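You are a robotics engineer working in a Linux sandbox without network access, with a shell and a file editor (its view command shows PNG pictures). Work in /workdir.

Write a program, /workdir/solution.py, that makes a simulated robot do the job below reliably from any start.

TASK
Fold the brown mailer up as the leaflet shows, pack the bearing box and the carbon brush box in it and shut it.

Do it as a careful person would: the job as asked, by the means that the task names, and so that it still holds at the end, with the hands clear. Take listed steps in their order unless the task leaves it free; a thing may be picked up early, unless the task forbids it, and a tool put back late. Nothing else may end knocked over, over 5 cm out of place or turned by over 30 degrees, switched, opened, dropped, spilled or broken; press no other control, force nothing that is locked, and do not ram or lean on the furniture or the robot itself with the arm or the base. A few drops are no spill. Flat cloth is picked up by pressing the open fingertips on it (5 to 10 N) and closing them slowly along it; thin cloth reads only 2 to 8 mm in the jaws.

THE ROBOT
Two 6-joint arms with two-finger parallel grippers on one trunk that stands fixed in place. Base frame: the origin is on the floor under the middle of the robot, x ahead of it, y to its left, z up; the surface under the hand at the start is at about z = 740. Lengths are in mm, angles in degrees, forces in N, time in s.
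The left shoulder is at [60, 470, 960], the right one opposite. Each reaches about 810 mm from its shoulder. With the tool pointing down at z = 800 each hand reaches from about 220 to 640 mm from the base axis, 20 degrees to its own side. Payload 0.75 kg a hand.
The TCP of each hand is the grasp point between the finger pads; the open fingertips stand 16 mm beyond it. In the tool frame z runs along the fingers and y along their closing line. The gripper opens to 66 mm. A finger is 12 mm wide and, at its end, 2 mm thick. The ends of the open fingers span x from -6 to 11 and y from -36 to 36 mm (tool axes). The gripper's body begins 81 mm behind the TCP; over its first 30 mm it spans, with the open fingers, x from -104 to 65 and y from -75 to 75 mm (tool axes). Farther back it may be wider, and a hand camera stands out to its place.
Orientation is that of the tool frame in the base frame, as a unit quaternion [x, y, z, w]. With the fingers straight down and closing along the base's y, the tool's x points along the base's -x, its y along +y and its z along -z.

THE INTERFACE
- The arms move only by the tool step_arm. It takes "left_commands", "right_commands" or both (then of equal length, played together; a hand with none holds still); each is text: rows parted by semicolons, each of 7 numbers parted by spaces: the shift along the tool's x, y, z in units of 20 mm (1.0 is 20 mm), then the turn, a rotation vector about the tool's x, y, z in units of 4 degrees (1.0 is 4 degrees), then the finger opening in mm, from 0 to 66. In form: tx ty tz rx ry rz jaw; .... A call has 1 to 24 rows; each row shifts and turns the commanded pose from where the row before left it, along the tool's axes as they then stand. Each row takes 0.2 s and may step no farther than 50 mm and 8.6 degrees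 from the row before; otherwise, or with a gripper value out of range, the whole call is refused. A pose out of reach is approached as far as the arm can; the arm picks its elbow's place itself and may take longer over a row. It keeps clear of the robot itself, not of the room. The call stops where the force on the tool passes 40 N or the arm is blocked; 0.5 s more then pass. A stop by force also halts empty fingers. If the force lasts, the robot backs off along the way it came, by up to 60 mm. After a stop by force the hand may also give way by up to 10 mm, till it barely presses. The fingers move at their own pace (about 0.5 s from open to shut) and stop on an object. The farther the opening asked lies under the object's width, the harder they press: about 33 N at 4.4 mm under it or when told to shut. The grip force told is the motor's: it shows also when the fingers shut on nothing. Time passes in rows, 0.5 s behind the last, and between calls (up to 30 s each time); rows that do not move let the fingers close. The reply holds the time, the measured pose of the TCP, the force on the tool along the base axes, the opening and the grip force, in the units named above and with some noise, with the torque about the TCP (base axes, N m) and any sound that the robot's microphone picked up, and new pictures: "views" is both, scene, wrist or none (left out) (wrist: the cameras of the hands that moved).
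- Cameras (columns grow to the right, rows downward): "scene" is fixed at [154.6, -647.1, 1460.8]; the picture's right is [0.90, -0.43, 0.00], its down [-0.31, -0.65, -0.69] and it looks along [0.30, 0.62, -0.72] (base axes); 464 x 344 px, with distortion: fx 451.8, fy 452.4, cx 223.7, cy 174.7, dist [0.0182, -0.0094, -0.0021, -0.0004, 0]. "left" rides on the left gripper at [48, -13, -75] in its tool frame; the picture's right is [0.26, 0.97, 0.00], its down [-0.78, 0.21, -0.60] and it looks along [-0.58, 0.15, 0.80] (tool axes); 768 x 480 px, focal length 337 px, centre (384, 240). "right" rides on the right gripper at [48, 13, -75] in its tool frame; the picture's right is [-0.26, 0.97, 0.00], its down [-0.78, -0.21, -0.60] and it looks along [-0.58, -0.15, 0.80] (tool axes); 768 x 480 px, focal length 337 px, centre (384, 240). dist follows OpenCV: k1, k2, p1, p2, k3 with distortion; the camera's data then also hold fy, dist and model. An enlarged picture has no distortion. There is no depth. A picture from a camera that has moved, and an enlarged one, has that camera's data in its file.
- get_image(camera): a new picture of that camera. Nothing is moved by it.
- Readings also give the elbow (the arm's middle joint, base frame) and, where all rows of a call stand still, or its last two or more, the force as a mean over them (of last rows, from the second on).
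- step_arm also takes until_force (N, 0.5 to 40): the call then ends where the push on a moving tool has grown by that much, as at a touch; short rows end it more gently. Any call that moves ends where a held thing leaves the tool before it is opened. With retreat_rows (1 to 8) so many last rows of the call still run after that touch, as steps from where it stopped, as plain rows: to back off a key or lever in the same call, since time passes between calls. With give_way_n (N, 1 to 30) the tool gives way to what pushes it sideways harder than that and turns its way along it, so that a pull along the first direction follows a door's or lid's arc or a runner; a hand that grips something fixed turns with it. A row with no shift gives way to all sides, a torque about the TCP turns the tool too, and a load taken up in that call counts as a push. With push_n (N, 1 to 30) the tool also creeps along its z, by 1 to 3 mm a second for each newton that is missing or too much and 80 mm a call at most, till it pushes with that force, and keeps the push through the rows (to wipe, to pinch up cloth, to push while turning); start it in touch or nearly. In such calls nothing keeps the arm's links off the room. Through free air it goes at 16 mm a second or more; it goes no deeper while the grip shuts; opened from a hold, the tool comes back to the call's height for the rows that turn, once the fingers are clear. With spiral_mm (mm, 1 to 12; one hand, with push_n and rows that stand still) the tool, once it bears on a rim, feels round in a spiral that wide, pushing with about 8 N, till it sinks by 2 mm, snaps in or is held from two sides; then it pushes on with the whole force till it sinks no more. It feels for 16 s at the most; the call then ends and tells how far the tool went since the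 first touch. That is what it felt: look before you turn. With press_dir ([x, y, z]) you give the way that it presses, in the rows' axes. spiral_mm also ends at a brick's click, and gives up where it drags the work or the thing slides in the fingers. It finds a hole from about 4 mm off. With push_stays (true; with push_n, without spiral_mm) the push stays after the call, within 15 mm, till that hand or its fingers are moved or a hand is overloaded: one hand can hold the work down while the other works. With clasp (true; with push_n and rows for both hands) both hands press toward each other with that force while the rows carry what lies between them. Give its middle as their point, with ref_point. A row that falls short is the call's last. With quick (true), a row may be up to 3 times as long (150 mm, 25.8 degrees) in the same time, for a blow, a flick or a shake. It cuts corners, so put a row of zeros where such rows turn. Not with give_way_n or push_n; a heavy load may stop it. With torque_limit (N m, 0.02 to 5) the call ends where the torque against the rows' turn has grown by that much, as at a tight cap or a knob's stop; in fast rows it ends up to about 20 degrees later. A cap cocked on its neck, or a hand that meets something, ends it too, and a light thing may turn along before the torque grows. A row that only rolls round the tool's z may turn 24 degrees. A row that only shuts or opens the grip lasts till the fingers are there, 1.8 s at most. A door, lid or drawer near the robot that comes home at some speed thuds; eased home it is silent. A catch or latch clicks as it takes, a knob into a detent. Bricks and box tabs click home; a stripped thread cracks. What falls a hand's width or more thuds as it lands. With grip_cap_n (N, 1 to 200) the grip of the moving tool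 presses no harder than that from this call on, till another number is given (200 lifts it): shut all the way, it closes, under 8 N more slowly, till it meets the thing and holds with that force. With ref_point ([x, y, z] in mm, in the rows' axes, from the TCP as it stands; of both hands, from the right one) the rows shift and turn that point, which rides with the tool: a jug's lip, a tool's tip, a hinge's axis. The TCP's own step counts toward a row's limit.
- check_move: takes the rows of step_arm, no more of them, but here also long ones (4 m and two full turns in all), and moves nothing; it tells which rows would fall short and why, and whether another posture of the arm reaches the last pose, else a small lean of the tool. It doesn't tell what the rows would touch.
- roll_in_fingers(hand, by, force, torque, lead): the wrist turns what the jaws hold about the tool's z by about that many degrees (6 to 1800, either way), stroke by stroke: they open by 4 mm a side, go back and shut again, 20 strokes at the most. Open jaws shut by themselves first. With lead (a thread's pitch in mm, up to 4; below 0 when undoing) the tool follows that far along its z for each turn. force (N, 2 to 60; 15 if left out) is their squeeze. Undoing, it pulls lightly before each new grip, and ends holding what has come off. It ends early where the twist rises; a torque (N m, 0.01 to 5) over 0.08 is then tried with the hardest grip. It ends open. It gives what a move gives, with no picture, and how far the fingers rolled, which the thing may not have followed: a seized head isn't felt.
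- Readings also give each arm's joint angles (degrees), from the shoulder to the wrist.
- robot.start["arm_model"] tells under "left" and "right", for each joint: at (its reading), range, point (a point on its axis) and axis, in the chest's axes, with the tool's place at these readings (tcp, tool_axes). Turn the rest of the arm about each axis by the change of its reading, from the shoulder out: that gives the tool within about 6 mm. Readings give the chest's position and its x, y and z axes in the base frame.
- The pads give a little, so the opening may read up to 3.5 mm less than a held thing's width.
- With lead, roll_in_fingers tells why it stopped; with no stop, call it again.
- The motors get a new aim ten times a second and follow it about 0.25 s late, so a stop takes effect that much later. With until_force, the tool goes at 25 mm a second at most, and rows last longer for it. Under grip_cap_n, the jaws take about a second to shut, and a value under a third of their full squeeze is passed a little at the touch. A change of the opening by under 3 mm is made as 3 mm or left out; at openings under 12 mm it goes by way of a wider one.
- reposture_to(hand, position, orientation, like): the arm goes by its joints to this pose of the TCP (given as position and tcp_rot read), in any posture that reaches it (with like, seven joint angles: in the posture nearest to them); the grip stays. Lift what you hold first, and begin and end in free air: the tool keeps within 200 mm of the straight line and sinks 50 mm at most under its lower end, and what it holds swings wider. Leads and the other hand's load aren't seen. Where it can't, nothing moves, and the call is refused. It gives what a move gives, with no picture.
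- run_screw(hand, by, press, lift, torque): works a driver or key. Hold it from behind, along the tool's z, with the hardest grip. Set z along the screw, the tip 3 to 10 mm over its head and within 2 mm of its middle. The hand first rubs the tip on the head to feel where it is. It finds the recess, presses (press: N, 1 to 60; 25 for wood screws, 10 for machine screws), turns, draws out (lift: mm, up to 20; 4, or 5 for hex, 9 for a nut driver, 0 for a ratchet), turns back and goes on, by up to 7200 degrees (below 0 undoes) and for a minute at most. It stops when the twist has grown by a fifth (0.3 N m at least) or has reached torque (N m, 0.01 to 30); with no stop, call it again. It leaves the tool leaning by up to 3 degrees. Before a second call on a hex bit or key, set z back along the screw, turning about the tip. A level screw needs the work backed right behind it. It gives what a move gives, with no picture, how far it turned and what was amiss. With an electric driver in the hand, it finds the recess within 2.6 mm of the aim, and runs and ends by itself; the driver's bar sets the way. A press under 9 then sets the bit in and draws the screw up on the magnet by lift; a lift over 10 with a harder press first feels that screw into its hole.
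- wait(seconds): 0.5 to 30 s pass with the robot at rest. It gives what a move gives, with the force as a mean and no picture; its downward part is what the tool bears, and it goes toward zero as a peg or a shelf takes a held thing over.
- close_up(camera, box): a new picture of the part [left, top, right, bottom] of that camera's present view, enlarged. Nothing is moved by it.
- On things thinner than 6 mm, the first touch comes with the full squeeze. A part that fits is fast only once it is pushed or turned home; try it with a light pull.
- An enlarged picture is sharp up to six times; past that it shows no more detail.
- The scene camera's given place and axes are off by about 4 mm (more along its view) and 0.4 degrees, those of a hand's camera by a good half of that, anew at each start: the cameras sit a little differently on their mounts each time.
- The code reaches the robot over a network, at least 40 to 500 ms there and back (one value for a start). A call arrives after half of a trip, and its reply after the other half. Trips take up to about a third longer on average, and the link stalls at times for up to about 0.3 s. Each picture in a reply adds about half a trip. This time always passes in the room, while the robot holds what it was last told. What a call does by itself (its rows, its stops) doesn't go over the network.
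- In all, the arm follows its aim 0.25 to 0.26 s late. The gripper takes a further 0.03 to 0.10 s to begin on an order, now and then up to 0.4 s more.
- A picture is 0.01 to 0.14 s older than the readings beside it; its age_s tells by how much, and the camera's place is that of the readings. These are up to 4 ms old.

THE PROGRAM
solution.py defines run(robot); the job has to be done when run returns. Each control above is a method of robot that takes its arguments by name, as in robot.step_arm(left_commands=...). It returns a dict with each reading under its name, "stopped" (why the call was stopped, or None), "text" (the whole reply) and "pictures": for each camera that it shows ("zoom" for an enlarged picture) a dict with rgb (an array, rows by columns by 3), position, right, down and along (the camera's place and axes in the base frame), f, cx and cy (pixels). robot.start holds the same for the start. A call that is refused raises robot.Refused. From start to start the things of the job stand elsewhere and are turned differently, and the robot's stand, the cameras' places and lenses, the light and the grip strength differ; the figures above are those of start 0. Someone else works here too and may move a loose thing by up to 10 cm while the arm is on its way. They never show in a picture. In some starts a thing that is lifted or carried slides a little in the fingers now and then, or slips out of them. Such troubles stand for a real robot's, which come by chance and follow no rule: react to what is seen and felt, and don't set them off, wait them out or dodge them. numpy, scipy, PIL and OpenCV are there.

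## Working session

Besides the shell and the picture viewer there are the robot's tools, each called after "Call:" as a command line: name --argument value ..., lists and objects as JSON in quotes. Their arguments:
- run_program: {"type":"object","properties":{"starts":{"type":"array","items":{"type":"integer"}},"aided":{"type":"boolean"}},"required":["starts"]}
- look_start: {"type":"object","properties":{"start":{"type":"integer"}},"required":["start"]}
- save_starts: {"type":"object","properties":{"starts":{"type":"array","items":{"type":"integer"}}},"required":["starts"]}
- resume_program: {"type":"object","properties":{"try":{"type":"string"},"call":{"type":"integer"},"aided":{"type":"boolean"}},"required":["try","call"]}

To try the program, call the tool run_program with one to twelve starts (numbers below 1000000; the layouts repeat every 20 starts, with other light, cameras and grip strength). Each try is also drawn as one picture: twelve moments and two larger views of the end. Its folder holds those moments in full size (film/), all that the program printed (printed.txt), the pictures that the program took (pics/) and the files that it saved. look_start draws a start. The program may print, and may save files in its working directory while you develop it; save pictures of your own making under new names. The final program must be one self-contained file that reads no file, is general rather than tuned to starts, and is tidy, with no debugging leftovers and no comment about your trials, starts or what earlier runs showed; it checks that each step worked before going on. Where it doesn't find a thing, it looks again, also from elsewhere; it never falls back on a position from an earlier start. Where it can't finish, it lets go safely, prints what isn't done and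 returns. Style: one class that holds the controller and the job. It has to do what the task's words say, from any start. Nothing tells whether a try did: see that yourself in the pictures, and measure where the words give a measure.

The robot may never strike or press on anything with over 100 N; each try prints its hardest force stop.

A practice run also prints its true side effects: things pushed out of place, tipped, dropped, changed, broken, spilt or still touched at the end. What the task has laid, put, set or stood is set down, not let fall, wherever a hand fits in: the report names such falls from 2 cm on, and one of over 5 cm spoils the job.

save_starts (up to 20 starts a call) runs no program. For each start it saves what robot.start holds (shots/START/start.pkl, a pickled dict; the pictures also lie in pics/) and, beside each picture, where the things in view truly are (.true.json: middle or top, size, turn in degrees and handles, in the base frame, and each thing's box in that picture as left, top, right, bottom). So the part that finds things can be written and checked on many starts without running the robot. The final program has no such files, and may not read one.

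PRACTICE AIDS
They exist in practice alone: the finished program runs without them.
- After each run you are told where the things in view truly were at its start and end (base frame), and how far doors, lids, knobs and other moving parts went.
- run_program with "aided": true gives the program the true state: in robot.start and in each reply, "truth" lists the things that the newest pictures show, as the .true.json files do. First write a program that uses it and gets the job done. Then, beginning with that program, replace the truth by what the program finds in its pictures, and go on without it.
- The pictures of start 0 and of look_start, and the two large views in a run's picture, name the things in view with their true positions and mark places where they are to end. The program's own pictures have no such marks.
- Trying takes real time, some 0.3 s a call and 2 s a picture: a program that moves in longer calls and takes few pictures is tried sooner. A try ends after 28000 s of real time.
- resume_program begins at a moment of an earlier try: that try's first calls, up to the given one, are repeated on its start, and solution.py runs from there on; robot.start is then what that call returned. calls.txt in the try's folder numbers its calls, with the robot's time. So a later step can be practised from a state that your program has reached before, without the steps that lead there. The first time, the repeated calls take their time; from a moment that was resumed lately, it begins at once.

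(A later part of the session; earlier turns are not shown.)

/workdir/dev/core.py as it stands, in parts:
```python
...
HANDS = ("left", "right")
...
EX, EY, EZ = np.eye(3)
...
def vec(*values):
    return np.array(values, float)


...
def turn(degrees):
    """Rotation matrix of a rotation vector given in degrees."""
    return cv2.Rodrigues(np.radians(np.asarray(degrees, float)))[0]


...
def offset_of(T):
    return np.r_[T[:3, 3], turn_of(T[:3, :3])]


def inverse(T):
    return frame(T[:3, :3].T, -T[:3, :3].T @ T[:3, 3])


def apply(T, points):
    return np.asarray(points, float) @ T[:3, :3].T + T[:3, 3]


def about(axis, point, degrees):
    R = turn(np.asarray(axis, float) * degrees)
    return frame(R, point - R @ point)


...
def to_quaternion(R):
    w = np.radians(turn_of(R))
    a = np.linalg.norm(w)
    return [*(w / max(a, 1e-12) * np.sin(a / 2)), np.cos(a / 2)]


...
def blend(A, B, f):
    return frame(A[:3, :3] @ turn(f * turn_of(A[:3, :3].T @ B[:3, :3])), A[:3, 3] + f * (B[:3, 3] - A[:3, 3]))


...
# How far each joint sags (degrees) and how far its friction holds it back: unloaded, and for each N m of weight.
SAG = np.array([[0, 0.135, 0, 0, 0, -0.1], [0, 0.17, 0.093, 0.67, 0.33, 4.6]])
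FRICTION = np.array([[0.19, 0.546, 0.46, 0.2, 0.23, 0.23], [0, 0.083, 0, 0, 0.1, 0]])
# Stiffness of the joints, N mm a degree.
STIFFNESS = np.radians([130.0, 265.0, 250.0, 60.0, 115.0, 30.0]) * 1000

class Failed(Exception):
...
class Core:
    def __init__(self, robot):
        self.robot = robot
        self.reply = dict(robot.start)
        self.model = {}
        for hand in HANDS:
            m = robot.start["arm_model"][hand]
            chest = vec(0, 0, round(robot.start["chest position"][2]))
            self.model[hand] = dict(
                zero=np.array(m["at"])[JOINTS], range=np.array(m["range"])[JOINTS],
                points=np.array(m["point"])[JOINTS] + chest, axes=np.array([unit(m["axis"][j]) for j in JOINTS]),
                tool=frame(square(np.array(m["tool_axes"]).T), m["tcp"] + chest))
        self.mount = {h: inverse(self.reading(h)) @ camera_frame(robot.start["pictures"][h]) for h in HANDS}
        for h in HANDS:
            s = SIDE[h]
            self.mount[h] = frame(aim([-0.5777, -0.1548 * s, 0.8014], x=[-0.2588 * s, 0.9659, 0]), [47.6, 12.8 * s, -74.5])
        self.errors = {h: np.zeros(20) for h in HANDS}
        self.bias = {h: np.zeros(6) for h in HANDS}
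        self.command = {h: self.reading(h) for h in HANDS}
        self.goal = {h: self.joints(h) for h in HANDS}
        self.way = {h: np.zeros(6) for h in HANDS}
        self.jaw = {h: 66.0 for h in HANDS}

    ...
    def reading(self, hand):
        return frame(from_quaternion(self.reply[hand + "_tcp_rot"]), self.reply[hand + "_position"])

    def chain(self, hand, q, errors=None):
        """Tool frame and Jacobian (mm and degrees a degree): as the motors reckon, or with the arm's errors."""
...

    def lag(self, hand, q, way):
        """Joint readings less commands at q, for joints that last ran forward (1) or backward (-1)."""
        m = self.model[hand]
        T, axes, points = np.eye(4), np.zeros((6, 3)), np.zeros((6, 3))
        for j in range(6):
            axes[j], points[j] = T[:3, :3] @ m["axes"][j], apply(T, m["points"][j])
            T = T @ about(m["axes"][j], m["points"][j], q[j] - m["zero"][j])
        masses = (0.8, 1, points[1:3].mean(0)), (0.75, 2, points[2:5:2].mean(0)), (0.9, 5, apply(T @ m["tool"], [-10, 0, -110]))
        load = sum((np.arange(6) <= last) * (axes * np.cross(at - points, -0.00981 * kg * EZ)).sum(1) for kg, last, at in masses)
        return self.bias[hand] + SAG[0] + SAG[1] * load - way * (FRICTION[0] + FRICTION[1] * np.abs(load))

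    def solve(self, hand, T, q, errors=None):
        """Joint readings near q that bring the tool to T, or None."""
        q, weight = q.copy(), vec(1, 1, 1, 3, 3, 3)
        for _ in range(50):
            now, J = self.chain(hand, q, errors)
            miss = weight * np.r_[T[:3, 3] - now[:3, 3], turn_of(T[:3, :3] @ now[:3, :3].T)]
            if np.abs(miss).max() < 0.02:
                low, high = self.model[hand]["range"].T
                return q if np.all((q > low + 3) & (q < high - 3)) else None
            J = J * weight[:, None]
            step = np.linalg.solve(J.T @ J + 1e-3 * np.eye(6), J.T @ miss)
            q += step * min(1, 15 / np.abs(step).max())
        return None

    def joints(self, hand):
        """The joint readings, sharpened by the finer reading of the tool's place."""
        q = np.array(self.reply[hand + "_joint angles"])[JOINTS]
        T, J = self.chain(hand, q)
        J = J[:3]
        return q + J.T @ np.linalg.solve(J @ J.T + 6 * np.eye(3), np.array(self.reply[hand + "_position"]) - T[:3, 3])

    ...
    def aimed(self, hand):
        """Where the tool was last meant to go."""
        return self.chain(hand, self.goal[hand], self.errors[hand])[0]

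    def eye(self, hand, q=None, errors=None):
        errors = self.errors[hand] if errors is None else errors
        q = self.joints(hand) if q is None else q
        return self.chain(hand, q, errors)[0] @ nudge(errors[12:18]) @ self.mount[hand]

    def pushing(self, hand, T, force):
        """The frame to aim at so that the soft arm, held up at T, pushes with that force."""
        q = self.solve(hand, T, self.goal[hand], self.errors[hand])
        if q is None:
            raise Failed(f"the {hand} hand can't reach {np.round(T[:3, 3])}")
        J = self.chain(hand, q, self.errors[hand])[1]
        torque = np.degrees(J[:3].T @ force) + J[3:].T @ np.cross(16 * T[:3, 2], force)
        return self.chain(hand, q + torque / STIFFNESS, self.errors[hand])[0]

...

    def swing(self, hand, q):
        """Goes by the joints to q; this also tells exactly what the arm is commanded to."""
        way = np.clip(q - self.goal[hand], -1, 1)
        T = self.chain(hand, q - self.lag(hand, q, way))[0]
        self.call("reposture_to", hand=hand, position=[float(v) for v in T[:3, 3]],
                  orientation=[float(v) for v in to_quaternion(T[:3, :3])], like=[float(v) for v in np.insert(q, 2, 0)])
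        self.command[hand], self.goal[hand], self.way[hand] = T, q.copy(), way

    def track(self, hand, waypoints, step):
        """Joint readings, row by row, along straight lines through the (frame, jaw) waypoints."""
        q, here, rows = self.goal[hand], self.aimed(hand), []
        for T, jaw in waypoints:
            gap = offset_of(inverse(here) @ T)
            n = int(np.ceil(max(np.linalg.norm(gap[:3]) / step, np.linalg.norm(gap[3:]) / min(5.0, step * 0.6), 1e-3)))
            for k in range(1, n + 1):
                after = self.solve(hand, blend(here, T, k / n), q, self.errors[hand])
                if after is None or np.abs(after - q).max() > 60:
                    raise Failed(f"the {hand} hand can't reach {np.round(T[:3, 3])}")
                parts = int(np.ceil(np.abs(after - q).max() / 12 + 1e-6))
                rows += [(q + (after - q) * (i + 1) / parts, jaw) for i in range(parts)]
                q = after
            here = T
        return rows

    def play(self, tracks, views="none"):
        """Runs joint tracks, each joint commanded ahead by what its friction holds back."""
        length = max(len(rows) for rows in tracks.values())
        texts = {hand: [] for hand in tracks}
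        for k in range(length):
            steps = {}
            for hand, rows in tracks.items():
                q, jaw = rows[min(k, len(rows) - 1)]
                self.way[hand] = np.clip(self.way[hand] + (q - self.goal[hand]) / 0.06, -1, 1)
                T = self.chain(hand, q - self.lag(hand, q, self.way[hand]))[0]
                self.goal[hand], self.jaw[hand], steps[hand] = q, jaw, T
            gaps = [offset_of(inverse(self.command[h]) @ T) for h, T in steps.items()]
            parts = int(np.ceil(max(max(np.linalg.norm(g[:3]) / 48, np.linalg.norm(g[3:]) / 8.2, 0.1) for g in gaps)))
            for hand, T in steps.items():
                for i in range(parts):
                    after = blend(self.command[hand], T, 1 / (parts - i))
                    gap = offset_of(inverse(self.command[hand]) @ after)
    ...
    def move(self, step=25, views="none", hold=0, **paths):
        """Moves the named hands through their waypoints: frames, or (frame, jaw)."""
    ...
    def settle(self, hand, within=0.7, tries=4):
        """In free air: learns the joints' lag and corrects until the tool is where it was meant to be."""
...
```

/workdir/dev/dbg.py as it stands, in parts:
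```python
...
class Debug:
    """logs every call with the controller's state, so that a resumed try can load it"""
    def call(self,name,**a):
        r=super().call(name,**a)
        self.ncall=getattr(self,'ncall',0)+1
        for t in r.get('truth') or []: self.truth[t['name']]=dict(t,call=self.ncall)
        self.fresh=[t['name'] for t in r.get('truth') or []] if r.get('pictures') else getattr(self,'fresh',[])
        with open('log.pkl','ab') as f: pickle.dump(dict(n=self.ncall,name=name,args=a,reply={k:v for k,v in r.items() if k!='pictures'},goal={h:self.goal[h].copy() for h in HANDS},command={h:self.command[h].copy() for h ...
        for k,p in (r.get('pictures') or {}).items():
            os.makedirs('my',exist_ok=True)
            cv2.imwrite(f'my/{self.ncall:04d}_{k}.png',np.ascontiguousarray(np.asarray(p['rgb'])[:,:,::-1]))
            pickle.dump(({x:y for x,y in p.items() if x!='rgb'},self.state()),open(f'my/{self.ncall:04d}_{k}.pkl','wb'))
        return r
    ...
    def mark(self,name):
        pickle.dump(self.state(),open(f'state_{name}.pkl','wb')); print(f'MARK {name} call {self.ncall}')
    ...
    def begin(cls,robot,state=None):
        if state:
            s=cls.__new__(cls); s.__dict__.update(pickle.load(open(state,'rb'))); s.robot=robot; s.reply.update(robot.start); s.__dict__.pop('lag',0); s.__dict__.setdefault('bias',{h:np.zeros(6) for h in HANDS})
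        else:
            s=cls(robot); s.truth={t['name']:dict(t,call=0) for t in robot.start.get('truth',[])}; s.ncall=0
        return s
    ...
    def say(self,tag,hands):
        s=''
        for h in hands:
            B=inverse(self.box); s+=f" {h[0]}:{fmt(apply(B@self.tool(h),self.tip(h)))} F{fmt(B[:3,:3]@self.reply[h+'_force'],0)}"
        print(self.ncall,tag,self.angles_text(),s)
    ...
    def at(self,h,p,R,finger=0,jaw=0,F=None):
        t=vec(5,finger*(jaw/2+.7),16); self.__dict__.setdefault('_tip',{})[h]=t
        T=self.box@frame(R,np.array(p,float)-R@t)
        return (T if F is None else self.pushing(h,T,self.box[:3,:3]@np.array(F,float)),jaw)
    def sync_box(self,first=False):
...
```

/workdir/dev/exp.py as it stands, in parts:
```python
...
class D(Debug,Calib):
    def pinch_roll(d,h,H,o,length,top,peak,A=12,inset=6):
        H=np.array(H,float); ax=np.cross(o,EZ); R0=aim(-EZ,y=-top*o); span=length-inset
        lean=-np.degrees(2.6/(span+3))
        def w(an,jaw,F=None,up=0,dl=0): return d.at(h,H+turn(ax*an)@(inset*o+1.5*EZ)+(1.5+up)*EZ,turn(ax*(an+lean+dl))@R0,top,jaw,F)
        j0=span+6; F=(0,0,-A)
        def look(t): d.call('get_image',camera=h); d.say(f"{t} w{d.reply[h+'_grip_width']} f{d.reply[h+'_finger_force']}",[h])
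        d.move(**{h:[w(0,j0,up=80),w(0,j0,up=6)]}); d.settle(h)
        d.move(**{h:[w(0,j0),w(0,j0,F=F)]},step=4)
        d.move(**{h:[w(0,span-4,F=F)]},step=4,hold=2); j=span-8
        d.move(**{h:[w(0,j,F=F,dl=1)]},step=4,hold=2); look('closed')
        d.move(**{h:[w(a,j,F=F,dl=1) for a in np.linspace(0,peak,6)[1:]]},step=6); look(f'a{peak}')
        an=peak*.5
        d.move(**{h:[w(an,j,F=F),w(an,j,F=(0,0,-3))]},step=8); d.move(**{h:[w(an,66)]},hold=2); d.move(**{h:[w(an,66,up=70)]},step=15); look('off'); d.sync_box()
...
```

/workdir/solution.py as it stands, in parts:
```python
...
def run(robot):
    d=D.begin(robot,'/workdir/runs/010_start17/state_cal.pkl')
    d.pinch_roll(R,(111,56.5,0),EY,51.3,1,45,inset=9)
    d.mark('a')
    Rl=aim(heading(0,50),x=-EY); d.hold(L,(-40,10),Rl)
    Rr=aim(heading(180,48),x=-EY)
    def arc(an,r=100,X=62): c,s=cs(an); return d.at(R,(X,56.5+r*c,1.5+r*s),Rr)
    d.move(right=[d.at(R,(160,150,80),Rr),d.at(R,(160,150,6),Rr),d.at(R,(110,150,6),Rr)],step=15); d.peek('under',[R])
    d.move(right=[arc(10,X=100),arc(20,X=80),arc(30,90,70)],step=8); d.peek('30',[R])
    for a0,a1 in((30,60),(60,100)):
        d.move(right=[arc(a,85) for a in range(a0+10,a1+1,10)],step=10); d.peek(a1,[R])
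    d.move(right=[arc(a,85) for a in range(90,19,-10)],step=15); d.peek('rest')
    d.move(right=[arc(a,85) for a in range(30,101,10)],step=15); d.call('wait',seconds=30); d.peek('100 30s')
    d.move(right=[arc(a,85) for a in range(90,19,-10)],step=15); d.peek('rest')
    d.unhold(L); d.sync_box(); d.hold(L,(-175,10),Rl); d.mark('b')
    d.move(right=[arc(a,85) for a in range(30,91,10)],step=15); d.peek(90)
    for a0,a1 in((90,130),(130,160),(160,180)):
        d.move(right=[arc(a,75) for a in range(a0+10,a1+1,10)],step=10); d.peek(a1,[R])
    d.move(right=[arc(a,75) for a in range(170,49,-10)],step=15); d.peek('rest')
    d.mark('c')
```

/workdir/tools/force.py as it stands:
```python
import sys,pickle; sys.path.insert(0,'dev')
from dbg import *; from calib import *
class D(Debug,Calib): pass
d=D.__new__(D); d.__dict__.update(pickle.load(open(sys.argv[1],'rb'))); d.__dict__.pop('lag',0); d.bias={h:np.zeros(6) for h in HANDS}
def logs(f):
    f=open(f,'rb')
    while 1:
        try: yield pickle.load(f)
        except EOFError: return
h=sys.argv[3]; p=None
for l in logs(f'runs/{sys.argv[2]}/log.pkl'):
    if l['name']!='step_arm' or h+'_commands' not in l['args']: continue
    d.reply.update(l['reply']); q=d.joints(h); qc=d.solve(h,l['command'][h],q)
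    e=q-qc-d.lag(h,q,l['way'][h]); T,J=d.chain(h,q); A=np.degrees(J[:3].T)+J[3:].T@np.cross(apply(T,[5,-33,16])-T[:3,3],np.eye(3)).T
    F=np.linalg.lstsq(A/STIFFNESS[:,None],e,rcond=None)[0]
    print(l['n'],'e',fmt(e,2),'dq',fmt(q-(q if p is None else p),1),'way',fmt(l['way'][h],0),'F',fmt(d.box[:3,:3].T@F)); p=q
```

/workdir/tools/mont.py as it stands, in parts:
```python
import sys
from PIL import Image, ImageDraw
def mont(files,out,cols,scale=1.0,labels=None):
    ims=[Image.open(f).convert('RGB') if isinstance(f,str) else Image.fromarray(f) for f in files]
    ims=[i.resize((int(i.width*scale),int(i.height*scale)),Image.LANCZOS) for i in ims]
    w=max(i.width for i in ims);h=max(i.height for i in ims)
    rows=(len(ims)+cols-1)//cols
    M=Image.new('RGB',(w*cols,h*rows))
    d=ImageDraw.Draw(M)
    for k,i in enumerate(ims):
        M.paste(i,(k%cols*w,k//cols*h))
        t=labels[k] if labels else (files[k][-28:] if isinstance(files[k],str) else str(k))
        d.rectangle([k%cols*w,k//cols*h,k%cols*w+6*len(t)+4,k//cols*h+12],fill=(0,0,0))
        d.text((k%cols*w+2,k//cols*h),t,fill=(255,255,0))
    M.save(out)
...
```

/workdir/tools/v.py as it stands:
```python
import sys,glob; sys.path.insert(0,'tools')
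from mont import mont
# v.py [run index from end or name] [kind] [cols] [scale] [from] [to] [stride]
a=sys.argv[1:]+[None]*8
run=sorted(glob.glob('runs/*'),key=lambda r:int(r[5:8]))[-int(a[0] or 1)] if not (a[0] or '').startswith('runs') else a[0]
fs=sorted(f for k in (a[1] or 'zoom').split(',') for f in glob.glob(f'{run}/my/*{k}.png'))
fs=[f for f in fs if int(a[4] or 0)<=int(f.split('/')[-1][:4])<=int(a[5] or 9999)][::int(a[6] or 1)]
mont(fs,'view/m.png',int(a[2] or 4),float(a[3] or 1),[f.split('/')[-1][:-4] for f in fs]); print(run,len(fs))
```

Call:
resume_program --try "runs/010_start17" --call 42 --aided true

```text
start 17: the program ran to its end; ended at 169 s after 46 calls; force stops 0; side effects: mailer left inner is still touched; picture: runs/017_start17/film.png
truly, at the start (base frame, mm): brown mailer middle [345.0, 23.0, 741.0], turned -87.0 degrees; bearing box middle [443.0, 352.0, 749.0], turned 171.0 degrees; brown mailer inside top [349.0, 24.0, 743.0], turned -87.0 degrees; carbon brush box middle [431.0, -275.0, 748.0], turned 22.0 degrees; brown mailer right outer wall middle [352.0, -97.0, 741.0], turned to -0.0 degrees (shut 90.0, open 0.0); brown mailer right wall top middle [354.0, -128.0, 741.0], turned to 0.0 degrees (shut 90.0, open 0.0); brown mailer right inner wall middle [356.0, -159.0, 741.0], turned to 0.0 degrees (shut 90.0, open 0.0); brown mailer right front ear middle [269.0, -96.0, 741.0], turned to -0.0 degrees (shut 90.0, open 0.0); brown mailer right back ear middle [434.0, -86.0, 741.0], turned to 0.0 degrees (shut 90.0, open 0.0); brown mailer front wall middle [262.0, 19.0, 741.0], turned to 0.0 degrees (shut 90.0, open 0.0); brown mailer back wall middle [429.0, 28.0, 741.0], turned to -0.0 degrees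 (shut 90.0, open 0.0); brown mailer left inner wall middle [335.0, 205.0, 741.0], turned to 0.0 degrees (shut 90.0, open 0.0); brown mailer right lid wing middle [518.0, -69.0, 741.0], turned to 0.0 degrees (shut 90.0, open 0.0); brown mailer left wall top middle [337.0, 175.0, 741.0], turned to 0.0 degrees (shut 90.0, open 0.0); brown mailer left back ear middle [421.0, 143.0, 741.0], turned to 0.0 degrees (shut 90.0, open 0.0); brown mailer left outer wall middle [338.0, 144.0, 741.0], turned to -0.0 degrees (shut 90.0, open 0.0)
truly, at the end (base frame, mm): brown mailer middle [339.0, 23.0, 742.0], turned -88.0 degrees; bearing box middle [443.0, 352.0, 749.0], turned 171.0 degrees; brown mailer inside top [343.0, 23.0, 743.0], turned -88.0 degrees; carbon brush box middle [431.0, -275.0, 748.0], turned 22.0 degrees; brown mailer left inner wall middle [333.0, 205.0, 741.0], turned to 0.2 degrees (shut 90.0, open 0.0); brown mailer left wall top middle [334.0, 175.0, 741.0], turned to -0.1 degrees (shut 90.0, open 0.0); brown mailer left outer wall middle [335.0, 144.0, 741.0], turned to -0.0 degrees (shut 90.0, open 0.0); brown mailer right back ear middle [425.0, -89.0, 742.0], turned to 0.0 degrees (shut 90.0, open 0.0); brown mailer right lid wing middle [510.0, -73.0, 742.0], turned to 0.0 degrees (shut 90.0, open 0.0); brown mailer left back ear middle [418.0, 140.0, 742.0], turned to 0.0 degrees (shut 90.0, open 0.0); brown mailer back wall middle [423.0, 26.0, 742.0], turned to 0.0 degrees (shut 90.0, open 0.0); brown mailer lid middle [505.0, 29.0, 742.0], turned to -0.0 degrees (shut 90.0, open 0.0); brown mailer right outer wall middle [343.0, -98.0, 742.0], turned to 0.1 degrees (shut 90.0, open 0.0); brown mailer right wall top middle [344.0, -129.0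, 742.0], turned to -0.0 degrees (shut 90.0, open 0.0); brown mailer tuck flap middle [584.0, 31.0, 741.0], turned to 0.0 degrees (shut 90.0, open 0.0); brown mailer right inner wall middle [345.0, -159.0, 742.0], turned to -0.0 degrees (shut 90.0, open 0.0)
truly, parts that move: brown mailer right outer wall turns from 90 (shut) to 0 (open) degrees: -0 at the start, -0 to 0.1 on the way, 0.1 at the end; brown mailer right wall top turns from 90 (shut) to 0 (open) degrees: 0 at the start, 0 to 0 on the way, -0 at the end; brown mailer right inner wall turns from 90 (shut) to 0 (open) degrees: 0 at the start, 0 to 0 on the way, -0 at the end; brown mailer right front ear turns from 90 (shut) to 0 (open) degrees: -0 at the start, -0 to -0 on the way, -0 at the end; brown mailer right back ear turns from 90 (shut) to 0 (open) degrees: 0 at the start, -0.1 to 0 on the way, 0 at the end; brown mailer front wall turns from 90 (shut) to 0 (open) degrees: 0 at the start, 0 to 0 on the way, 0 at the end; brown mailer back wall turns from 90 (shut) to 0 (open) degrees: -0 at the start, -0 to 0.6 on the way, 0 at the end; brown mailer left inner wall turns from 90 (shut) to 0 (open) degrees: 0 at the start, 0 to 0.2 on the way, 0.2 at the end
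50 closed w37.8 f5.6  box[342, 23, 742]-87  r:(113.9,66.8,3.2) F(-5,7,5)
52 a45 w33.2 f0.1  box[340, 22, 742]-88  r:(114.7,60.7,3.8) F(-0,3,9)
56 off w65.8 f0.0  box[339, 22, 742]-88  r:(111.5,64.3,75.3) F(-0,-1,-2)
MARK a call 56
61 under  box[339, 22, 741]-88  r:(109.6,149.2,7.0) F(2,-5,2)
63 30  box[339, 22, 741]-88  r:(68.6,134.5,46.5) F(-2,6,-2)
65 60  box[339, 22, 741]-88  r:(60.9,100.0,74.8) F(-4,5,-2)
67 100  box[339, 22, 741]-88  r:(61.5,42.3,84.3) F(-2,3,-3)
69 rest  box[339, 22, 741]-88 
72 100 30s  box[339, 23, 741]-88 
74 rest  box[339, 23, 741]-88 
MARK b call 78
80 90  box[339, 23, 742]-88 
82 130  box[339, 23, 742]-88  r:(61.1,8.0,58.0) F(-2,2,-1)
84 160  box[339, 23, 742]-88  r:(60.9,-13.9,26.8) F(0,0,2)
86 180  box[339, 23, 742]-88  r:(60.4,-17.6,4.6) F(3,-3,4)
88 rest  box[339, 23, 742]-88 
MARK c call 88
```

```bash
cd /workdir && python3 tools/v.py 1 zoom,right 4 0.7 43 199
```

```text
runs/017_start17 15
```

```bash
cd /workdir && python3 tools/v.py 1 right 3 0.7 43 199
```

```text
runs/017_start17 3
```

View /workdir/view/m.png

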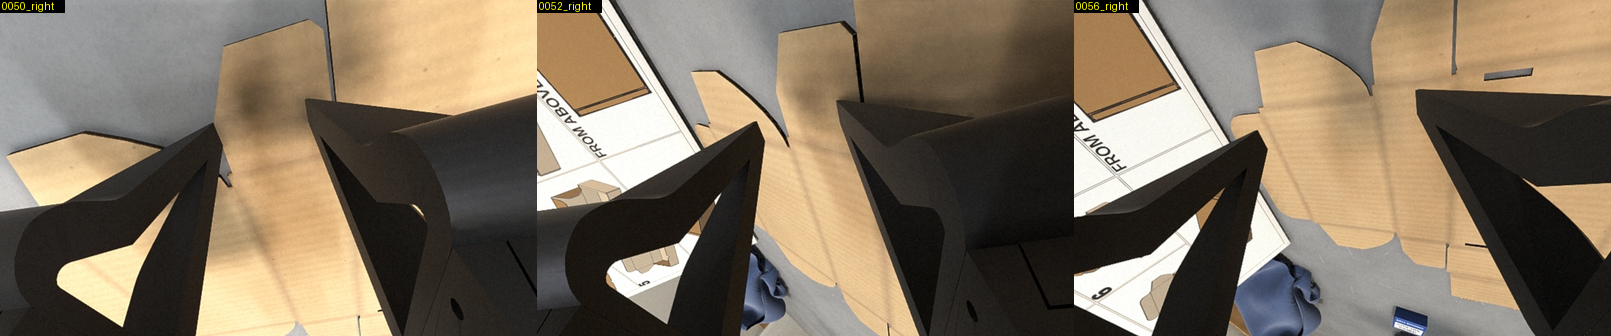

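```bash
cd /workdir && python3 - <<'E'
s=open('dev/exp.py').read()
a=s.index("        lean=");b=s.index("        d.move(**{h:[w(a,j,F=F,dl=1)")
s=s[:a]+'''        lean=-np.degrees(1.8/(span+3))
        def w(an,jaw,F=None,up=0,dl=0): return d.at(h,H+turn(ax*an)@(inset*o+1.5*EZ)+(1.5+up)*EZ,turn(ax*(an+lean+dl))@R0,top,jaw,F)
        j0=span+6; F=(0,0,-A)
        def look(t): d.call('get_image',camera=h); d.say(f"{t} w{d.reply[h+'_grip_width']} f{d.reply[h+'_finger_force']}",[h])
        d.move(**{h:[w(0,j0,up=80),w(0,j0,up=6)]}); d.settle(h)
        d.move(**{h:[w(0,j0),w(0,j0,F=F)]},step=4)
        for k in range(4):
            j=span-7-3.2*k; dl=.5*k
            d.move(**{h:[w(0,j,F=F,dl=dl)]},step=4,hold=2); look('closed')
            if d.reply[h+'_finger_force']>13: break
        else: raise Failed('no pinch')
'''+s[b:].replace("dl=1)","dl=dl)")
open('dev/exp.py','w').write(s)
s=open('solution.py').read()
s=s.replace("    d.mark('a')","    d.mark('a'); assert d.truth['brown mailer back wall']['now']>6")
open('solution.py','w').write(s)
E
```

```text
(no output)
```

Call:
resume_program --try "runs/010_start17" --call 42 --aided true

```text
start 17: the program crashed; ended at 81 s after 14 calls; force stops 0; side effects: mailer right back ear is still touched; picture: runs/018_start17/film.png
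truly, at the start (base frame, mm): brown mailer middle [345.0, 23.0, 741.0], turned -87.0 degrees; bearing box middle [443.0, 352.0, 749.0], turned 171.0 degrees; brown mailer inside top [349.0, 24.0, 743.0], turned -87.0 degrees; carbon brush box middle [431.0, -275.0, 748.0], turned 22.0 degrees; brown mailer right outer wall middle [352.0, -97.0, 741.0], turned to -0.0 degrees (shut 90.0, open 0.0); brown mailer right wall top middle [354.0, -128.0, 741.0], turned to 0.0 degrees (shut 90.0, open 0.0); brown mailer right inner wall middle [356.0, -159.0, 741.0], turned to 0.0 degrees (shut 90.0, open 0.0); brown mailer right front ear middle [269.0, -96.0, 741.0], turned to -0.0 degrees (shut 90.0, open 0.0); brown mailer right back ear middle [434.0, -86.0, 741.0], turned to 0.0 degrees (shut 90.0, open 0.0); brown mailer front wall middle [262.0, 19.0, 741.0], turned to 0.0 degrees (shut 90.0, open 0.0); brown mailer back wall middle [429.0, 28.0, 741.0], turned to -0.0 degrees (shut 90.0, open 0.0); brown mailer left inner wall middle [335.0, 205.0, 741.0], turned to 0.0 degrees (shut 90.0, open 0.0); brown mailer right lid wing middle [518.0, -69.0, 741.0], turned to 0.0 degrees (shut 90.0, open 0.0); brown mailer left wall top middle [337.0, 175.0, 741.0], turned to 0.0 degrees (shut 90.0, open 0.0); brown mailer left back ear middle [421.0, 143.0, 741.0], turned to 0.0 degrees (shut 90.0, open 0.0); brown mailer left outer wall middle [338.0, 144.0, 741.0], turned to -0.0 degrees (shut 90.0, open 0.0)
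truly, at the end (base frame, mm): brown mailer middle [335.0, 22.0, 742.0], turned -88.0 degrees; bearing box middle [443.0, 352.0, 749.0], turned 171.0 degrees; brown mailer inside top [339.0, 22.0, 743.0], turned -88.0 degrees; carbon brush box middle [431.0, -275.0, 748.0], turned 22.0 degrees; brown mailer right back ear middle [422.0, -90.0, 741.0], turned to -0.0 degrees (shut 90.0, open 0.0); brown mailer right lid wing middle [507.0, -73.0, 742.0], turned to 0.1 degrees (shut 90.0, open 0.0); brown mailer right outer wall middle [340.0, -99.0, 742.0], turned to 0.1 degrees (shut 90.0, open 0.0); brown mailer right wall top middle [341.0, -130.0, 742.0], turned to -0.0 degrees (shut 90.0, open 0.0); brown mailer back wall middle [419.0, 25.0, 742.0], turned to -0.1 degrees (shut 90.0, open 0.0); brown mailer right inner wall middle [343.0, -160.0, 742.0], turned to -0.0 degrees (shut 90.0, open 0.0); brown mailer lid middle [501.0, 29.0, 742.0], turned to 0.1 degrees (shut 90.0, open 0.0); brown mailer right front ear middle [257.0, -96.0, 742.0], turned to 0.3 degrees (shut 90.0, open 0.0); brown mailer tuck flap middle [580.0, 32.0, 742.0], turned to -0.0 degrees (shut 90.0, open 0.0); brown mailer front wall middle [251.0, 18.0, 742.0], turned to 0.0 degrees (shut 90.0, open 0.0); brown mailer left lid wing middle [498.0, 131.0, 742.0], turned to 0.0 degrees (shut 90.0, open 0.0); brown mailer left back ear middle [413.0, 140.0, 742.0], turned to 0.0 degrees (shut 90.0, open 0.0)
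truly, parts that move: brown mailer right outer wall turns from 90 (shut) to 0 (open) degrees: -0 at the start, -0 to 0.1 on the way, 0.1 at the end; brown mailer right wall top turns from 90 (shut) to 0 (open) degrees: 0 at the start, 0 to 0 on the way, -0 at the end; brown mailer right inner wall turns from 90 (shut) to 0 (open) degrees: 0 at the start, 0 to 0 on the way, -0 at the end; brown mailer right front ear turns from 90 (shut) to 0 (open) degrees: -0 at the start, -0 to 0.3 on the way, 0.3 at the end; brown mailer right back ear turns from 90 (shut) to 0 (open) degrees: 0 at the start, -0.1 to 0 on the way, -0 at the end; brown mailer front wall turns from 90 (shut) to 0 (open) degrees: 0 at the start, 0 to 0 on the way, 0 at the end; brown mailer back wall turns from 90 (shut) to 0 (open) degrees: -0 at the start, -0.1 to -0 on the way, -0.1 at the end; brown mailer left inner wall turns from 90 (shut) to 0 (open) degrees: 0 at the start, 0 to 0 on the way, 0 at the end
50 closed w36.5 f3.3  box[342, 22, 742]-87  r:(113.6,66.8,3.1) F(-6,9,6)
52 closed w35.0 f5.5  box[341, 22, 742]-87  r:(114.3,67.7,3.1) F(-5,6,5)
54 closed w31.2 f4.4  box[337, 21, 742]-87  r:(115.1,67.5,3.1) F(-6,7,5)
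56 closed w26.0 f1.7  box[335, 22, 742]-88  r:(115.2,68.5,3.5) F(-4,7,4)
Traceback (most recent call last):
  File "solution.py", line 5, in run
    d.pinch_roll(R,(111,56.5,0),EY,51.3,1,45,inset=9)
    ~~~~~~~~~~~~^^^^^^^^^^^^^^^^^^^^^^^^^^^^^^^^^^^^^
  File "/workdir/dev/exp.py", line 17, in pinch_roll
    else: raise Failed('no pinch')
          ^^^^^^^^^^^^^^^^^^^^^^^^
core.Failed: no pinch
```

```bash
cd /workdir && python3 tools/force.py runs/010_start17/state_cal.pkl 018_start17 right;  python3 tools/force.py runs/010_start17/state_cal.pkl 016_start17 left; python3 tools/v.py 1 right 4 0.5 43 199
```

```text
43 e (0.11,-0.07,-0.03,0.12,0.22,0.10) dq (0.0,0.0,0.0,0.0,0.0,0.0) way (1,1,1,1,-1,-1) F (0.9,-1.9,1.6)
44 e (0.05,0.05,0.14,-0.02,-0.10,-0.05) dq (-0.1,0.2,0.2,-0.2,-0.4,-0.2) way (-1,1,1,-1,-1,-1) F (-0.4,0.4,-1.0)
45 e (-0.01,0.11,-0.43,-0.05,0.32,-0.00) dq (-0.1,0.0,-0.7,0.0,0.5,0.1) way (-1,-0,-1,0,1,1) F (0.6,-0.6,1.2)
46 e (-0.07,0.16,-0.19,0.20,0.07,-0.00) dq (-0.0,-0.0,0.4,0.3,-0.4,0.0) way (0,-1,1,1,-1,1) F (-0.3,0.1,-0.8)
47 e (-0.05,0.11,-0.04,0.04,0.03,0.20) dq (0.1,-0.1,0.2,-0.3,0.0,0.2) way (1,-1,1,-1,0,1) F (0.5,-0.3,-0.3)
48 e (0.10,-1.55,-0.39,-0.13,-0.22,0.03) dq (0.1,0.4,0.4,-0.2,-0.9,-0.2) way (1,1,1,-1,-1,0) F (-0.1,-0.9,11.3)
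49 e (-0.22,-1.66,-0.18,-0.18,-0.36,0.31) dq (0.1,-1.2,2.4,-0.0,-1.2,0.7) way (1,-1,1,-0,-1,1) F (1.1,-0.6,11.7)
51 e (-0.40,-1.46,-0.56,-0.02,-0.02,0.03) dq (0.1,-0.4,0.7,-0.2,-0.6,0.1) way (1,-1,1,-1,-1,1) F (1.2,-0.7,11.4)
53 e (-0.31,-1.64,-0.19,-0.39,-0.25,0.24) dq (0.3,-0.7,1.5,-0.7,-1.1,0.6) way (1,-1,1,-1,-1,1) F (1.8,-0.6,12.0)
55 e (-0.43,-1.44,-0.65,-0.32,0.12,0.02) dq (0.1,-0.4,0.6,-0.3,-0.5,0.2) way (1,-1,1,-1,-1,1) F (2.0,-0.7,12.2)
43 e (0.11,-0.01,0.09,-0.27,0.08,0.11) dq (0.0,0.0,0.0,0.0,0.0,0.0) way (-0,1,1,1,-1,-1) F (-0.7,-0.2,-0.1)
44 e (-0.05,0.22,0.06,-0.12,-0.08,0.17) dq (-0.2,0.2,-0.1,0.3,-0.2,0.0) way (-1,1,-0,1,-1,-1) F (0.6,1.3,-3.6)
45 e (-0.10,0.00,-0.00,0.19,-0.14,-0.48) dq (0.0,-0.3,-0.1,0.3,0.0,-0.7) way (1,-1,-1,1,1,-1) F (-0.1,-0.6,0.9)
46 e (-0.08,-0.08,-0.04,-0.27,0.21,0.18) dq (0.1,-0.0,-0.0,-0.6,0.4,0.8) way (1,1,0,-1,1,1) F (-1.6,0.2,1.4)
47 e (0.07,0.02,0.07,-0.39,-0.08,0.28) dq (0.2,0.2,0.1,0.0,-0.4,-0.0) way (1,1,1,1,-1,-1) F (0.0,1.1,-1.7)
48 e (0.06,-1.17,-0.30,0.28,-0.08,-0.13) dq (-0.0,0.7,0.2,0.7,-0.9,-0.5) way (1,1,1,0,-0,-1) F (-1.2,-1.8,14.1)
50 e (-0.16,-1.24,-0.19,-0.56,0.54,0.22) dq (0.3,0.3,-0.7,-0.9,1.0,0.9) way (1,1,-1,-1,1,1) F (-6.2,-1.8,16.7)
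52 e (-0.28,-1.24,-0.12,-0.46,0.34,-0.05) dq (0.5,0.4,-0.9,-1.2,1.1,1.4) way (1,1,-1,-1,1,1) F (-6.0,-1.6,16.4)
54 e (-0.36,-1.29,0.04,-0.14,0.01,-0.39) dq (1.8,1.3,-3.3,-4.8,5.4,5.6) way (1,1,-1,-1,1,1) F (-4.2,-1.5,15.4)
56 e (-0.19,-1.43,0.09,-0.60,0.32,0.07) dq (3.6,3.7,-7.5,-7.1,12.3,8.1) way (1,1,-1,-1,1,1) F (-3.8,-0.6,15.6)
58 e (-0.29,-1.26,-0.25,-0.53,1.25,-0.20) dq (4.1,8.1,-13.1,-5.7,19.2,5.4) way (1,1,-1,-1,1,1) F (-5.0,-2.4,17.7)
60 e (0.01,-0.01,-0.06,0.03,-0.08,0.02) dq (-4.3,-17.3,12.0,5.8,-7.8,-7.3) way (-0,-1,-1,1,1,-1) F (0.6,0.3,-0.1)
runs/018_start17 4
```

View /workdir/view/m.png

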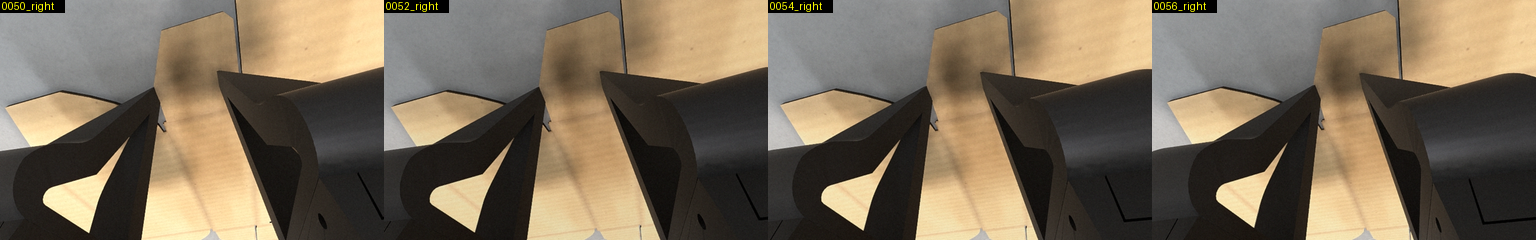

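```bash
cd /workdir && python3 - <<'E'
s=open('dev/core.py').read()
a=s.index('    def pushing(');b=s.index('    def call(')
s=s[:a]+s[b:]
a=s.index('    def lag(');b=s.index('    def solve(')
s=s[:a]+'''    def loads(self, hand, q, force):
        """Torques on the joints (N m): of the arm's weight, and those that push the fingertips with that force."""
        m = self.model[hand]
        T, axes, points = np.eye(4), np.zeros((6, 3)), np.zeros((6, 3))
        for j in range(6):
            axes[j], points[j] = T[:3, :3] @ m["axes"][j], apply(T, m["points"][j])
            T = T @ about(m["axes"][j], m["points"][j], q[j] - m["zero"][j])
        T = T @ m["tool"]

        def torque(at, load):
            return (axes * np.cross(at - points, load)).sum(1) / 1000

        masses = (1.0, 1, points[1:3].mean(0)), (0.94, 2, points[2:5:2].mean(0)), (1.125, 5, apply(T, [-10, 0, -110]))
        weight = sum((np.arange(6) <= last) * torque(at, -9.81 * kg * EZ) for kg, last, at in masses)
        return weight, torque(apply(T, TIP), force)

    def order(self, hand, q, force):
        """The command that brings the joints to q against their weight, their friction and a push."""
        weight, push = self.loads(hand, q, force)
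        sprung = q + push / STIFFNESS
        self.way[hand] = np.clip(self.way[hand] + (sprung - self.sprung[hand]) / 0.06, -1, 1)
        self.goal[hand], self.sprung[hand], self.force[hand] = q, sprung, force
        friction = self.way[hand] * (FRICTION[0] + FRICTION[1] * np.abs(weight - push))
        return self.chain(hand, sprung + friction - SAG[0] - SAG[1] * weight - self.bias[hand])[0]

'''+s[b:]
s=s.replace("[0, 0.17, 0.093, 0.67, 0.33, 4.6]","[0, 0.136, 0.074, 0.54, 0.26, 3.7]").replace("[0, 0.083, 0, 0, 0.1, 0]","[0, 0.066, 0, 0, 0.08, 0]")
s=s.replace("# Stiffness of the joints, N mm a degree.\nSTIFFNESS = np.radians([130.0, 265.0, 250.0, 60.0, 115.0, 30.0]) * 1000","# Stiffness of the joints, N m a degree.\nSTIFFNESS = np.radians([130.0, 265.0, 250.0, 60.0, 115.0, 30.0])\nTIP = vec(5, 0, 16)\nNO_FORCE = np.zeros(3)")
s=s.replace("        self.jaw = {h: 66.0","        self.sprung = dict(self.goal)\n        self.force = {h: NO_FORCE for h in HANDS}\n        self.jaw = {h: 66.0")
a=s.index('    def swing(')
s=s[:a]+'''    def swing(self, hand, q):
        """Goes by the joints to q; this also tells exactly what the arm is commanded to."""
        T = self.order(hand, q.copy(), NO_FORCE)
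        self.call("reposture_to", hand=hand, position=[float(v) for v in T[:3, 3]],
                  orientation=[float(v) for v in to_quaternion(T[:3, :3])], like=[float(v) for v in np.insert(q, 2, 0)])
        self.command[hand] = T

    def track(self, hand, waypoints, step):
        """Rows of joint readings, jaw and force along straight lines through the (frame, jaw, force) waypoints."""
        q, here, before, rows = self.goal[hand], self.aimed(hand), self.force[hand], []
        for T, jaw, force in waypoints:
            gap = offset_of(inverse(here) @ T)
            n = int(np.ceil(max(np.linalg.norm(gap[:3]) / step, np.linalg.norm(gap[3:]) / min(5.0, step * 0.6),
                                np.linalg.norm(force - before) / 6, 1e-3)))
            for k in range(1, n + 1):
                after = self.solve(hand, blend(here, T, k / n), q, self.errors[hand])
                if after is None or np.abs(after - q).max() > 60:
                    raise Failed(f"the {hand} hand can't reach {np.round(T[:3, 3])}")
                parts = int(np.ceil(np.abs(after - q).max() / 12 + 1e-6))
                push = before + (force - before) * k / n
                rows += [(q + (after - q) * (i + 1) / parts, jaw, push) for i in range(parts)]
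                q = after
            here, before = T, force
        return rows

    def play(self, tracks, views="none"):
        """Runs joint tracks, each joint commanded ahead by what its friction holds back."""
        length = max(len(rows) for rows in tracks.values())
        texts = {hand: [] for hand in tracks}
        for k in range(length):
            steps = {}
            for hand, rows in tracks.items():
                q, self.jaw[hand], force = rows[min(k, len(rows) - 1)]
                steps[hand] = self.order(hand, q, force)
            gaps = [offset_of(inverse(self.command[h]) @ T) for h, T in steps.items()]
            parts = int(np.ceil(max(max(np.linalg.norm(g[:3]) / 48, np.linalg.norm(g[3:]) / 8.2, 0.1) for g in gaps)))
            for hand, T in steps.items():
                for i in range(parts):
                    after = blend(self.command[hand], T, 1 / (parts - i))
                    gap = offset_of(inverse(self.command[hand]) @ after)
                    texts[hand].append(" ".join(f"{v:.5f}" for v in [*gap[:3] / 20, *gap[3:] / 4, self.jaw[hand]]))
                    self.command[hand] = after
        length = len(texts[hand])
        for k in range(0, length, 24):
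            rows = {h + "_commands": ";".join(t[k:k + 24]) for h, t in texts.items()}
            reply = self.call("step_arm", views=views if k + 24 >= length else "none", **rows)
            if reply["stopped"]:
                for hand in tracks:
                    self.command[hand], self.force[hand] = self.reading(hand), NO_FORCE
                    self.goal[hand] = self.sprung[hand] = self.joints(hand)
                raise Failed("the move was stopped: " + str(reply["stopped"]))
        return reply

    def move(self, step=25, views="none", hold=0, **paths):
        """Moves the named hands through their waypoints."""
        tracks = {hand: self.track(hand, path, step) for hand, path in paths.items()}
        return self.play({hand: rows + rows[-1:] * hold for hand, rows in tracks.items()}, views)

    def settle(self, hand, within=0.8, tries=3):
        """In free air: learns the joints' bias and corrects until the tool is where it was meant to be."""
        want = self.goal[hand].copy()
        for _ in range(tries):
            q = self.joints(hand)
            tips = [apply(self.chain(hand, v)[0], TIP) for v in (q, want)]
            if np.linalg.norm(tips[0] - tips[1]) < within:
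                return
            self.bias[hand] = np.clip(self.bias[hand] + 0.3 * np.clip(q - want, -0.3, 0.3), -0.25, 0.25)
            self.sprung[hand] = q
            self.play({hand: [(want, self.jaw[hand], NO_FORCE)]})
'''
open('dev/core.py','w').write(s)
s=open('dev/dbg.py').read()
s=s.replace("return (T if F is None else self.pushing(h,T,self.box[:3,:3]@np.array(F,float)),jaw)","return (T,jaw,NO_FORCE if F is None else self.box[:3,:3]@np.array(F,float))")
s=s.replace("s.__dict__.pop('lag',0);","s.__dict__.pop('lag',0); s.__dict__.setdefault('sprung',dict(s.goal)); s.__dict__.setdefault('force',{h:NO_FORCE for h in HANDS});")
open('dev/dbg.py','w').write(s)
s=open('dev/exp.py').read()
s=s.replace("peak,A=12","peak,A=16")
open('dev/exp.py','w').write(s)
E
```

```text
(no output)
```

Call:
resume_program --try "runs/010_start17" --call 42 --aided true

```text
start 17: the program crashed; ended at 78 s after 11 calls; force stops 0; side effects: mailer right back ear is still touched; picture: runs/019_start17/film.png
truly, at the start (base frame, mm): brown mailer middle [345.0, 23.0, 741.0], turned -87.0 degrees; bearing box middle [443.0, 352.0, 749.0], turned 171.0 degrees; brown mailer inside top [349.0, 24.0, 743.0], turned -87.0 degrees; carbon brush box middle [431.0, -275.0, 748.0], turned 22.0 degrees; brown mailer right outer wall middle [352.0, -97.0, 741.0], turned to -0.0 degrees (shut 90.0, open 0.0); brown mailer right wall top middle [354.0, -128.0, 741.0], turned to 0.0 degrees (shut 90.0, open 0.0); brown mailer right inner wall middle [356.0, -159.0, 741.0], turned to 0.0 degrees (shut 90.0, open 0.0); brown mailer right front ear middle [269.0, -96.0, 741.0], turned to -0.0 degrees (shut 90.0, open 0.0); brown mailer right back ear middle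 [434.0, -86.0, 741.0], turned to 0.0 degrees (shut 90.0, open 0.0); brown mailer front wall middle [262.0, 19.0, 741.0], turned to 0.0 degrees (shut 90.0, open 0.0); brown mailer back wall middle [429.0, 28.0, 741.0], turned to -0.0 degrees (shut 90.0, open 0.0); brown mailer left inner wall middle [335.0, 205.0, 741.0], turned to 0.0 degrees (shut 90.0, open 0.0); brown mailer right lid wing middle [518.0, -69.0, 741.0], turned to 0.0 degrees (shut 90.0, open 0.0); brown mailer left wall top middle [337.0, 175.0, 741.0], turned to 0.0 degrees (shut 90.0, open 0.0); brown mailer left back ear middle [421.0, 143.0, 741.0], turned to 0.0 degrees (shut 90.0, open 0.0); brown mailer left outer wall middle [338.0, 144.0, 741.0], turned to -0.0 degrees (shut 90.0, open 0.0)
truly, at the end (base frame, mm): brown mailer middle [337.0, 22.0, 742.0], turned -88.0 degrees; bearing box middle [443.0, 352.0, 749.0], turned 171.0 degrees; brown mailer inside top [341.0, 22.0, 743.0], turned -88.0 degrees; carbon brush box middle [431.0, -275.0, 748.0], turned 22.0 degrees; brown mailer right back ear middle [424.0, -89.0, 742.0], turned to -0.1 degrees (shut 90.0, open 0.0); brown mailer right lid wing middle [508.0, -73.0, 742.0], turned to 0.1 degrees (shut 90.0, open 0.0); brown mailer right outer wall middle [342.0, -99.0, 742.0], turned to 0.2 degrees (shut 90.0, open 0.0); brown mailer right wall top middle [343.0, -130.0, 742.0], turned to -0.0 degrees (shut 90.0, open 0.0); brown mailer back wall middle [421.0, 25.0, 742.0], turned to -0.3 degrees (shut 90.0, open 0.0); brown mailer right inner wall middle [344.0, -160.0, 742.0], turned to -0.0 degrees (shut 90.0, open 0.0); brown mailer lid middle [503.0, 29.0, 742.0], turned to 0.5 degrees (shut 90.0, open 0.0); brown mailer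 right front ear middle [259.0, -96.0, 742.0], turned to -0.0 degrees (shut 90.0, open 0.0); brown mailer tuck flap middle [582.0, 32.0, 742.0], turned to -0.0 degrees (shut 90.0, open 0.0); brown mailer front wall middle [253.0, 18.0, 742.0], turned to 0.0 degrees (shut 90.0, open 0.0); brown mailer left back ear middle [415.0, 140.0, 742.0], turned to -0.0 degrees (shut 90.0, open 0.0); brown mailer left lid wing middle [500.0, 131.0, 742.0], turned to -0.0 degrees (shut 90.0, open 0.0)
truly, parts that move: brown mailer right outer wall turns from 90 (shut) to 0 (open) degrees: -0 at the start, -0 to 0.3 on the way, 0.2 at the end; brown mailer right wall top turns from 90 (shut) to 0 (open) degrees: 0 at the start, 0 to 0 on the way, -0 at the end; brown mailer right inner wall turns from 90 (shut) to 0 (open) degrees: 0 at the start, 0 to 0 on the way, -0 at the end; brown mailer right front ear turns from 90 (shut) to 0 (open) degrees: -0 at the start, -0 to -0 on the way, -0 at the end; brown mailer right back ear turns from 90 (shut) to 0 (open) degrees: 0 at the start, -0.1 to 0 on the way, -0.1 at the end; brown mailer front wall turns from 90 (shut) to 0 (open) degrees: 0 at the start, 0 to 0 on the way, 0 at the end; brown mailer back wall turns from 90 (shut) to 0 (open) degrees: -0 at the start, -0.4 to 0.2 on the way, -0.3 at the end; brown mailer left inner wall turns from 90 (shut) to 0 (open) degrees: 0 at the start, 0 to 0 on the way, 0 at the end
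47 closed w40.5 f10.5  box[345, 23, 742]-87  r:(112.0,67.7,2.9) F(-5,9,12)
49 closed w36.5 f9.1  box[341, 22, 742]-87  r:(113.0,67.6,3.0) F(-5,8,11)
51 closed w27.2 f1.6  box[339, 23, 742]-88  r:(113.1,68.9,3.7) F(-6,9,11)
53 closed w27.5 f2.3  box[337, 22, 742]-88  r:(113.9,68.7,3.3) F(-6,9,10)
Traceback (most recent call last):
  File "solution.py", line 5, in run
    d.pinch_roll(R,(111,56.5,0),EY,51.3,1,45,inset=9)
    ~~~~~~~~~~~~^^^^^^^^^^^^^^^^^^^^^^^^^^^^^^^^^^^^^
  File "/workdir/dev/exp.py", line 17, in pinch_roll
    else: raise Failed('no pinch')
          ^^^^^^^^^^^^^^^^^^^^^^^^
core.Failed: no pinch
```

```bash
cd /workdir && sed -i 's/peak,A=16/peak,A=20/; s/_finger_force.\]>13/_finger_force'"'"']>7/' dev/exp.py && grep -n "finger_force" dev/exp.py
```

```text
10:        def look(t): d.call('get_image',camera=h); d.say(f"{t} w{d.reply[h+'_grip_width']} f{d.reply[h+'_finger_force']}",[h])
16:            if d.reply[h+'_finger_force']>7: break
```

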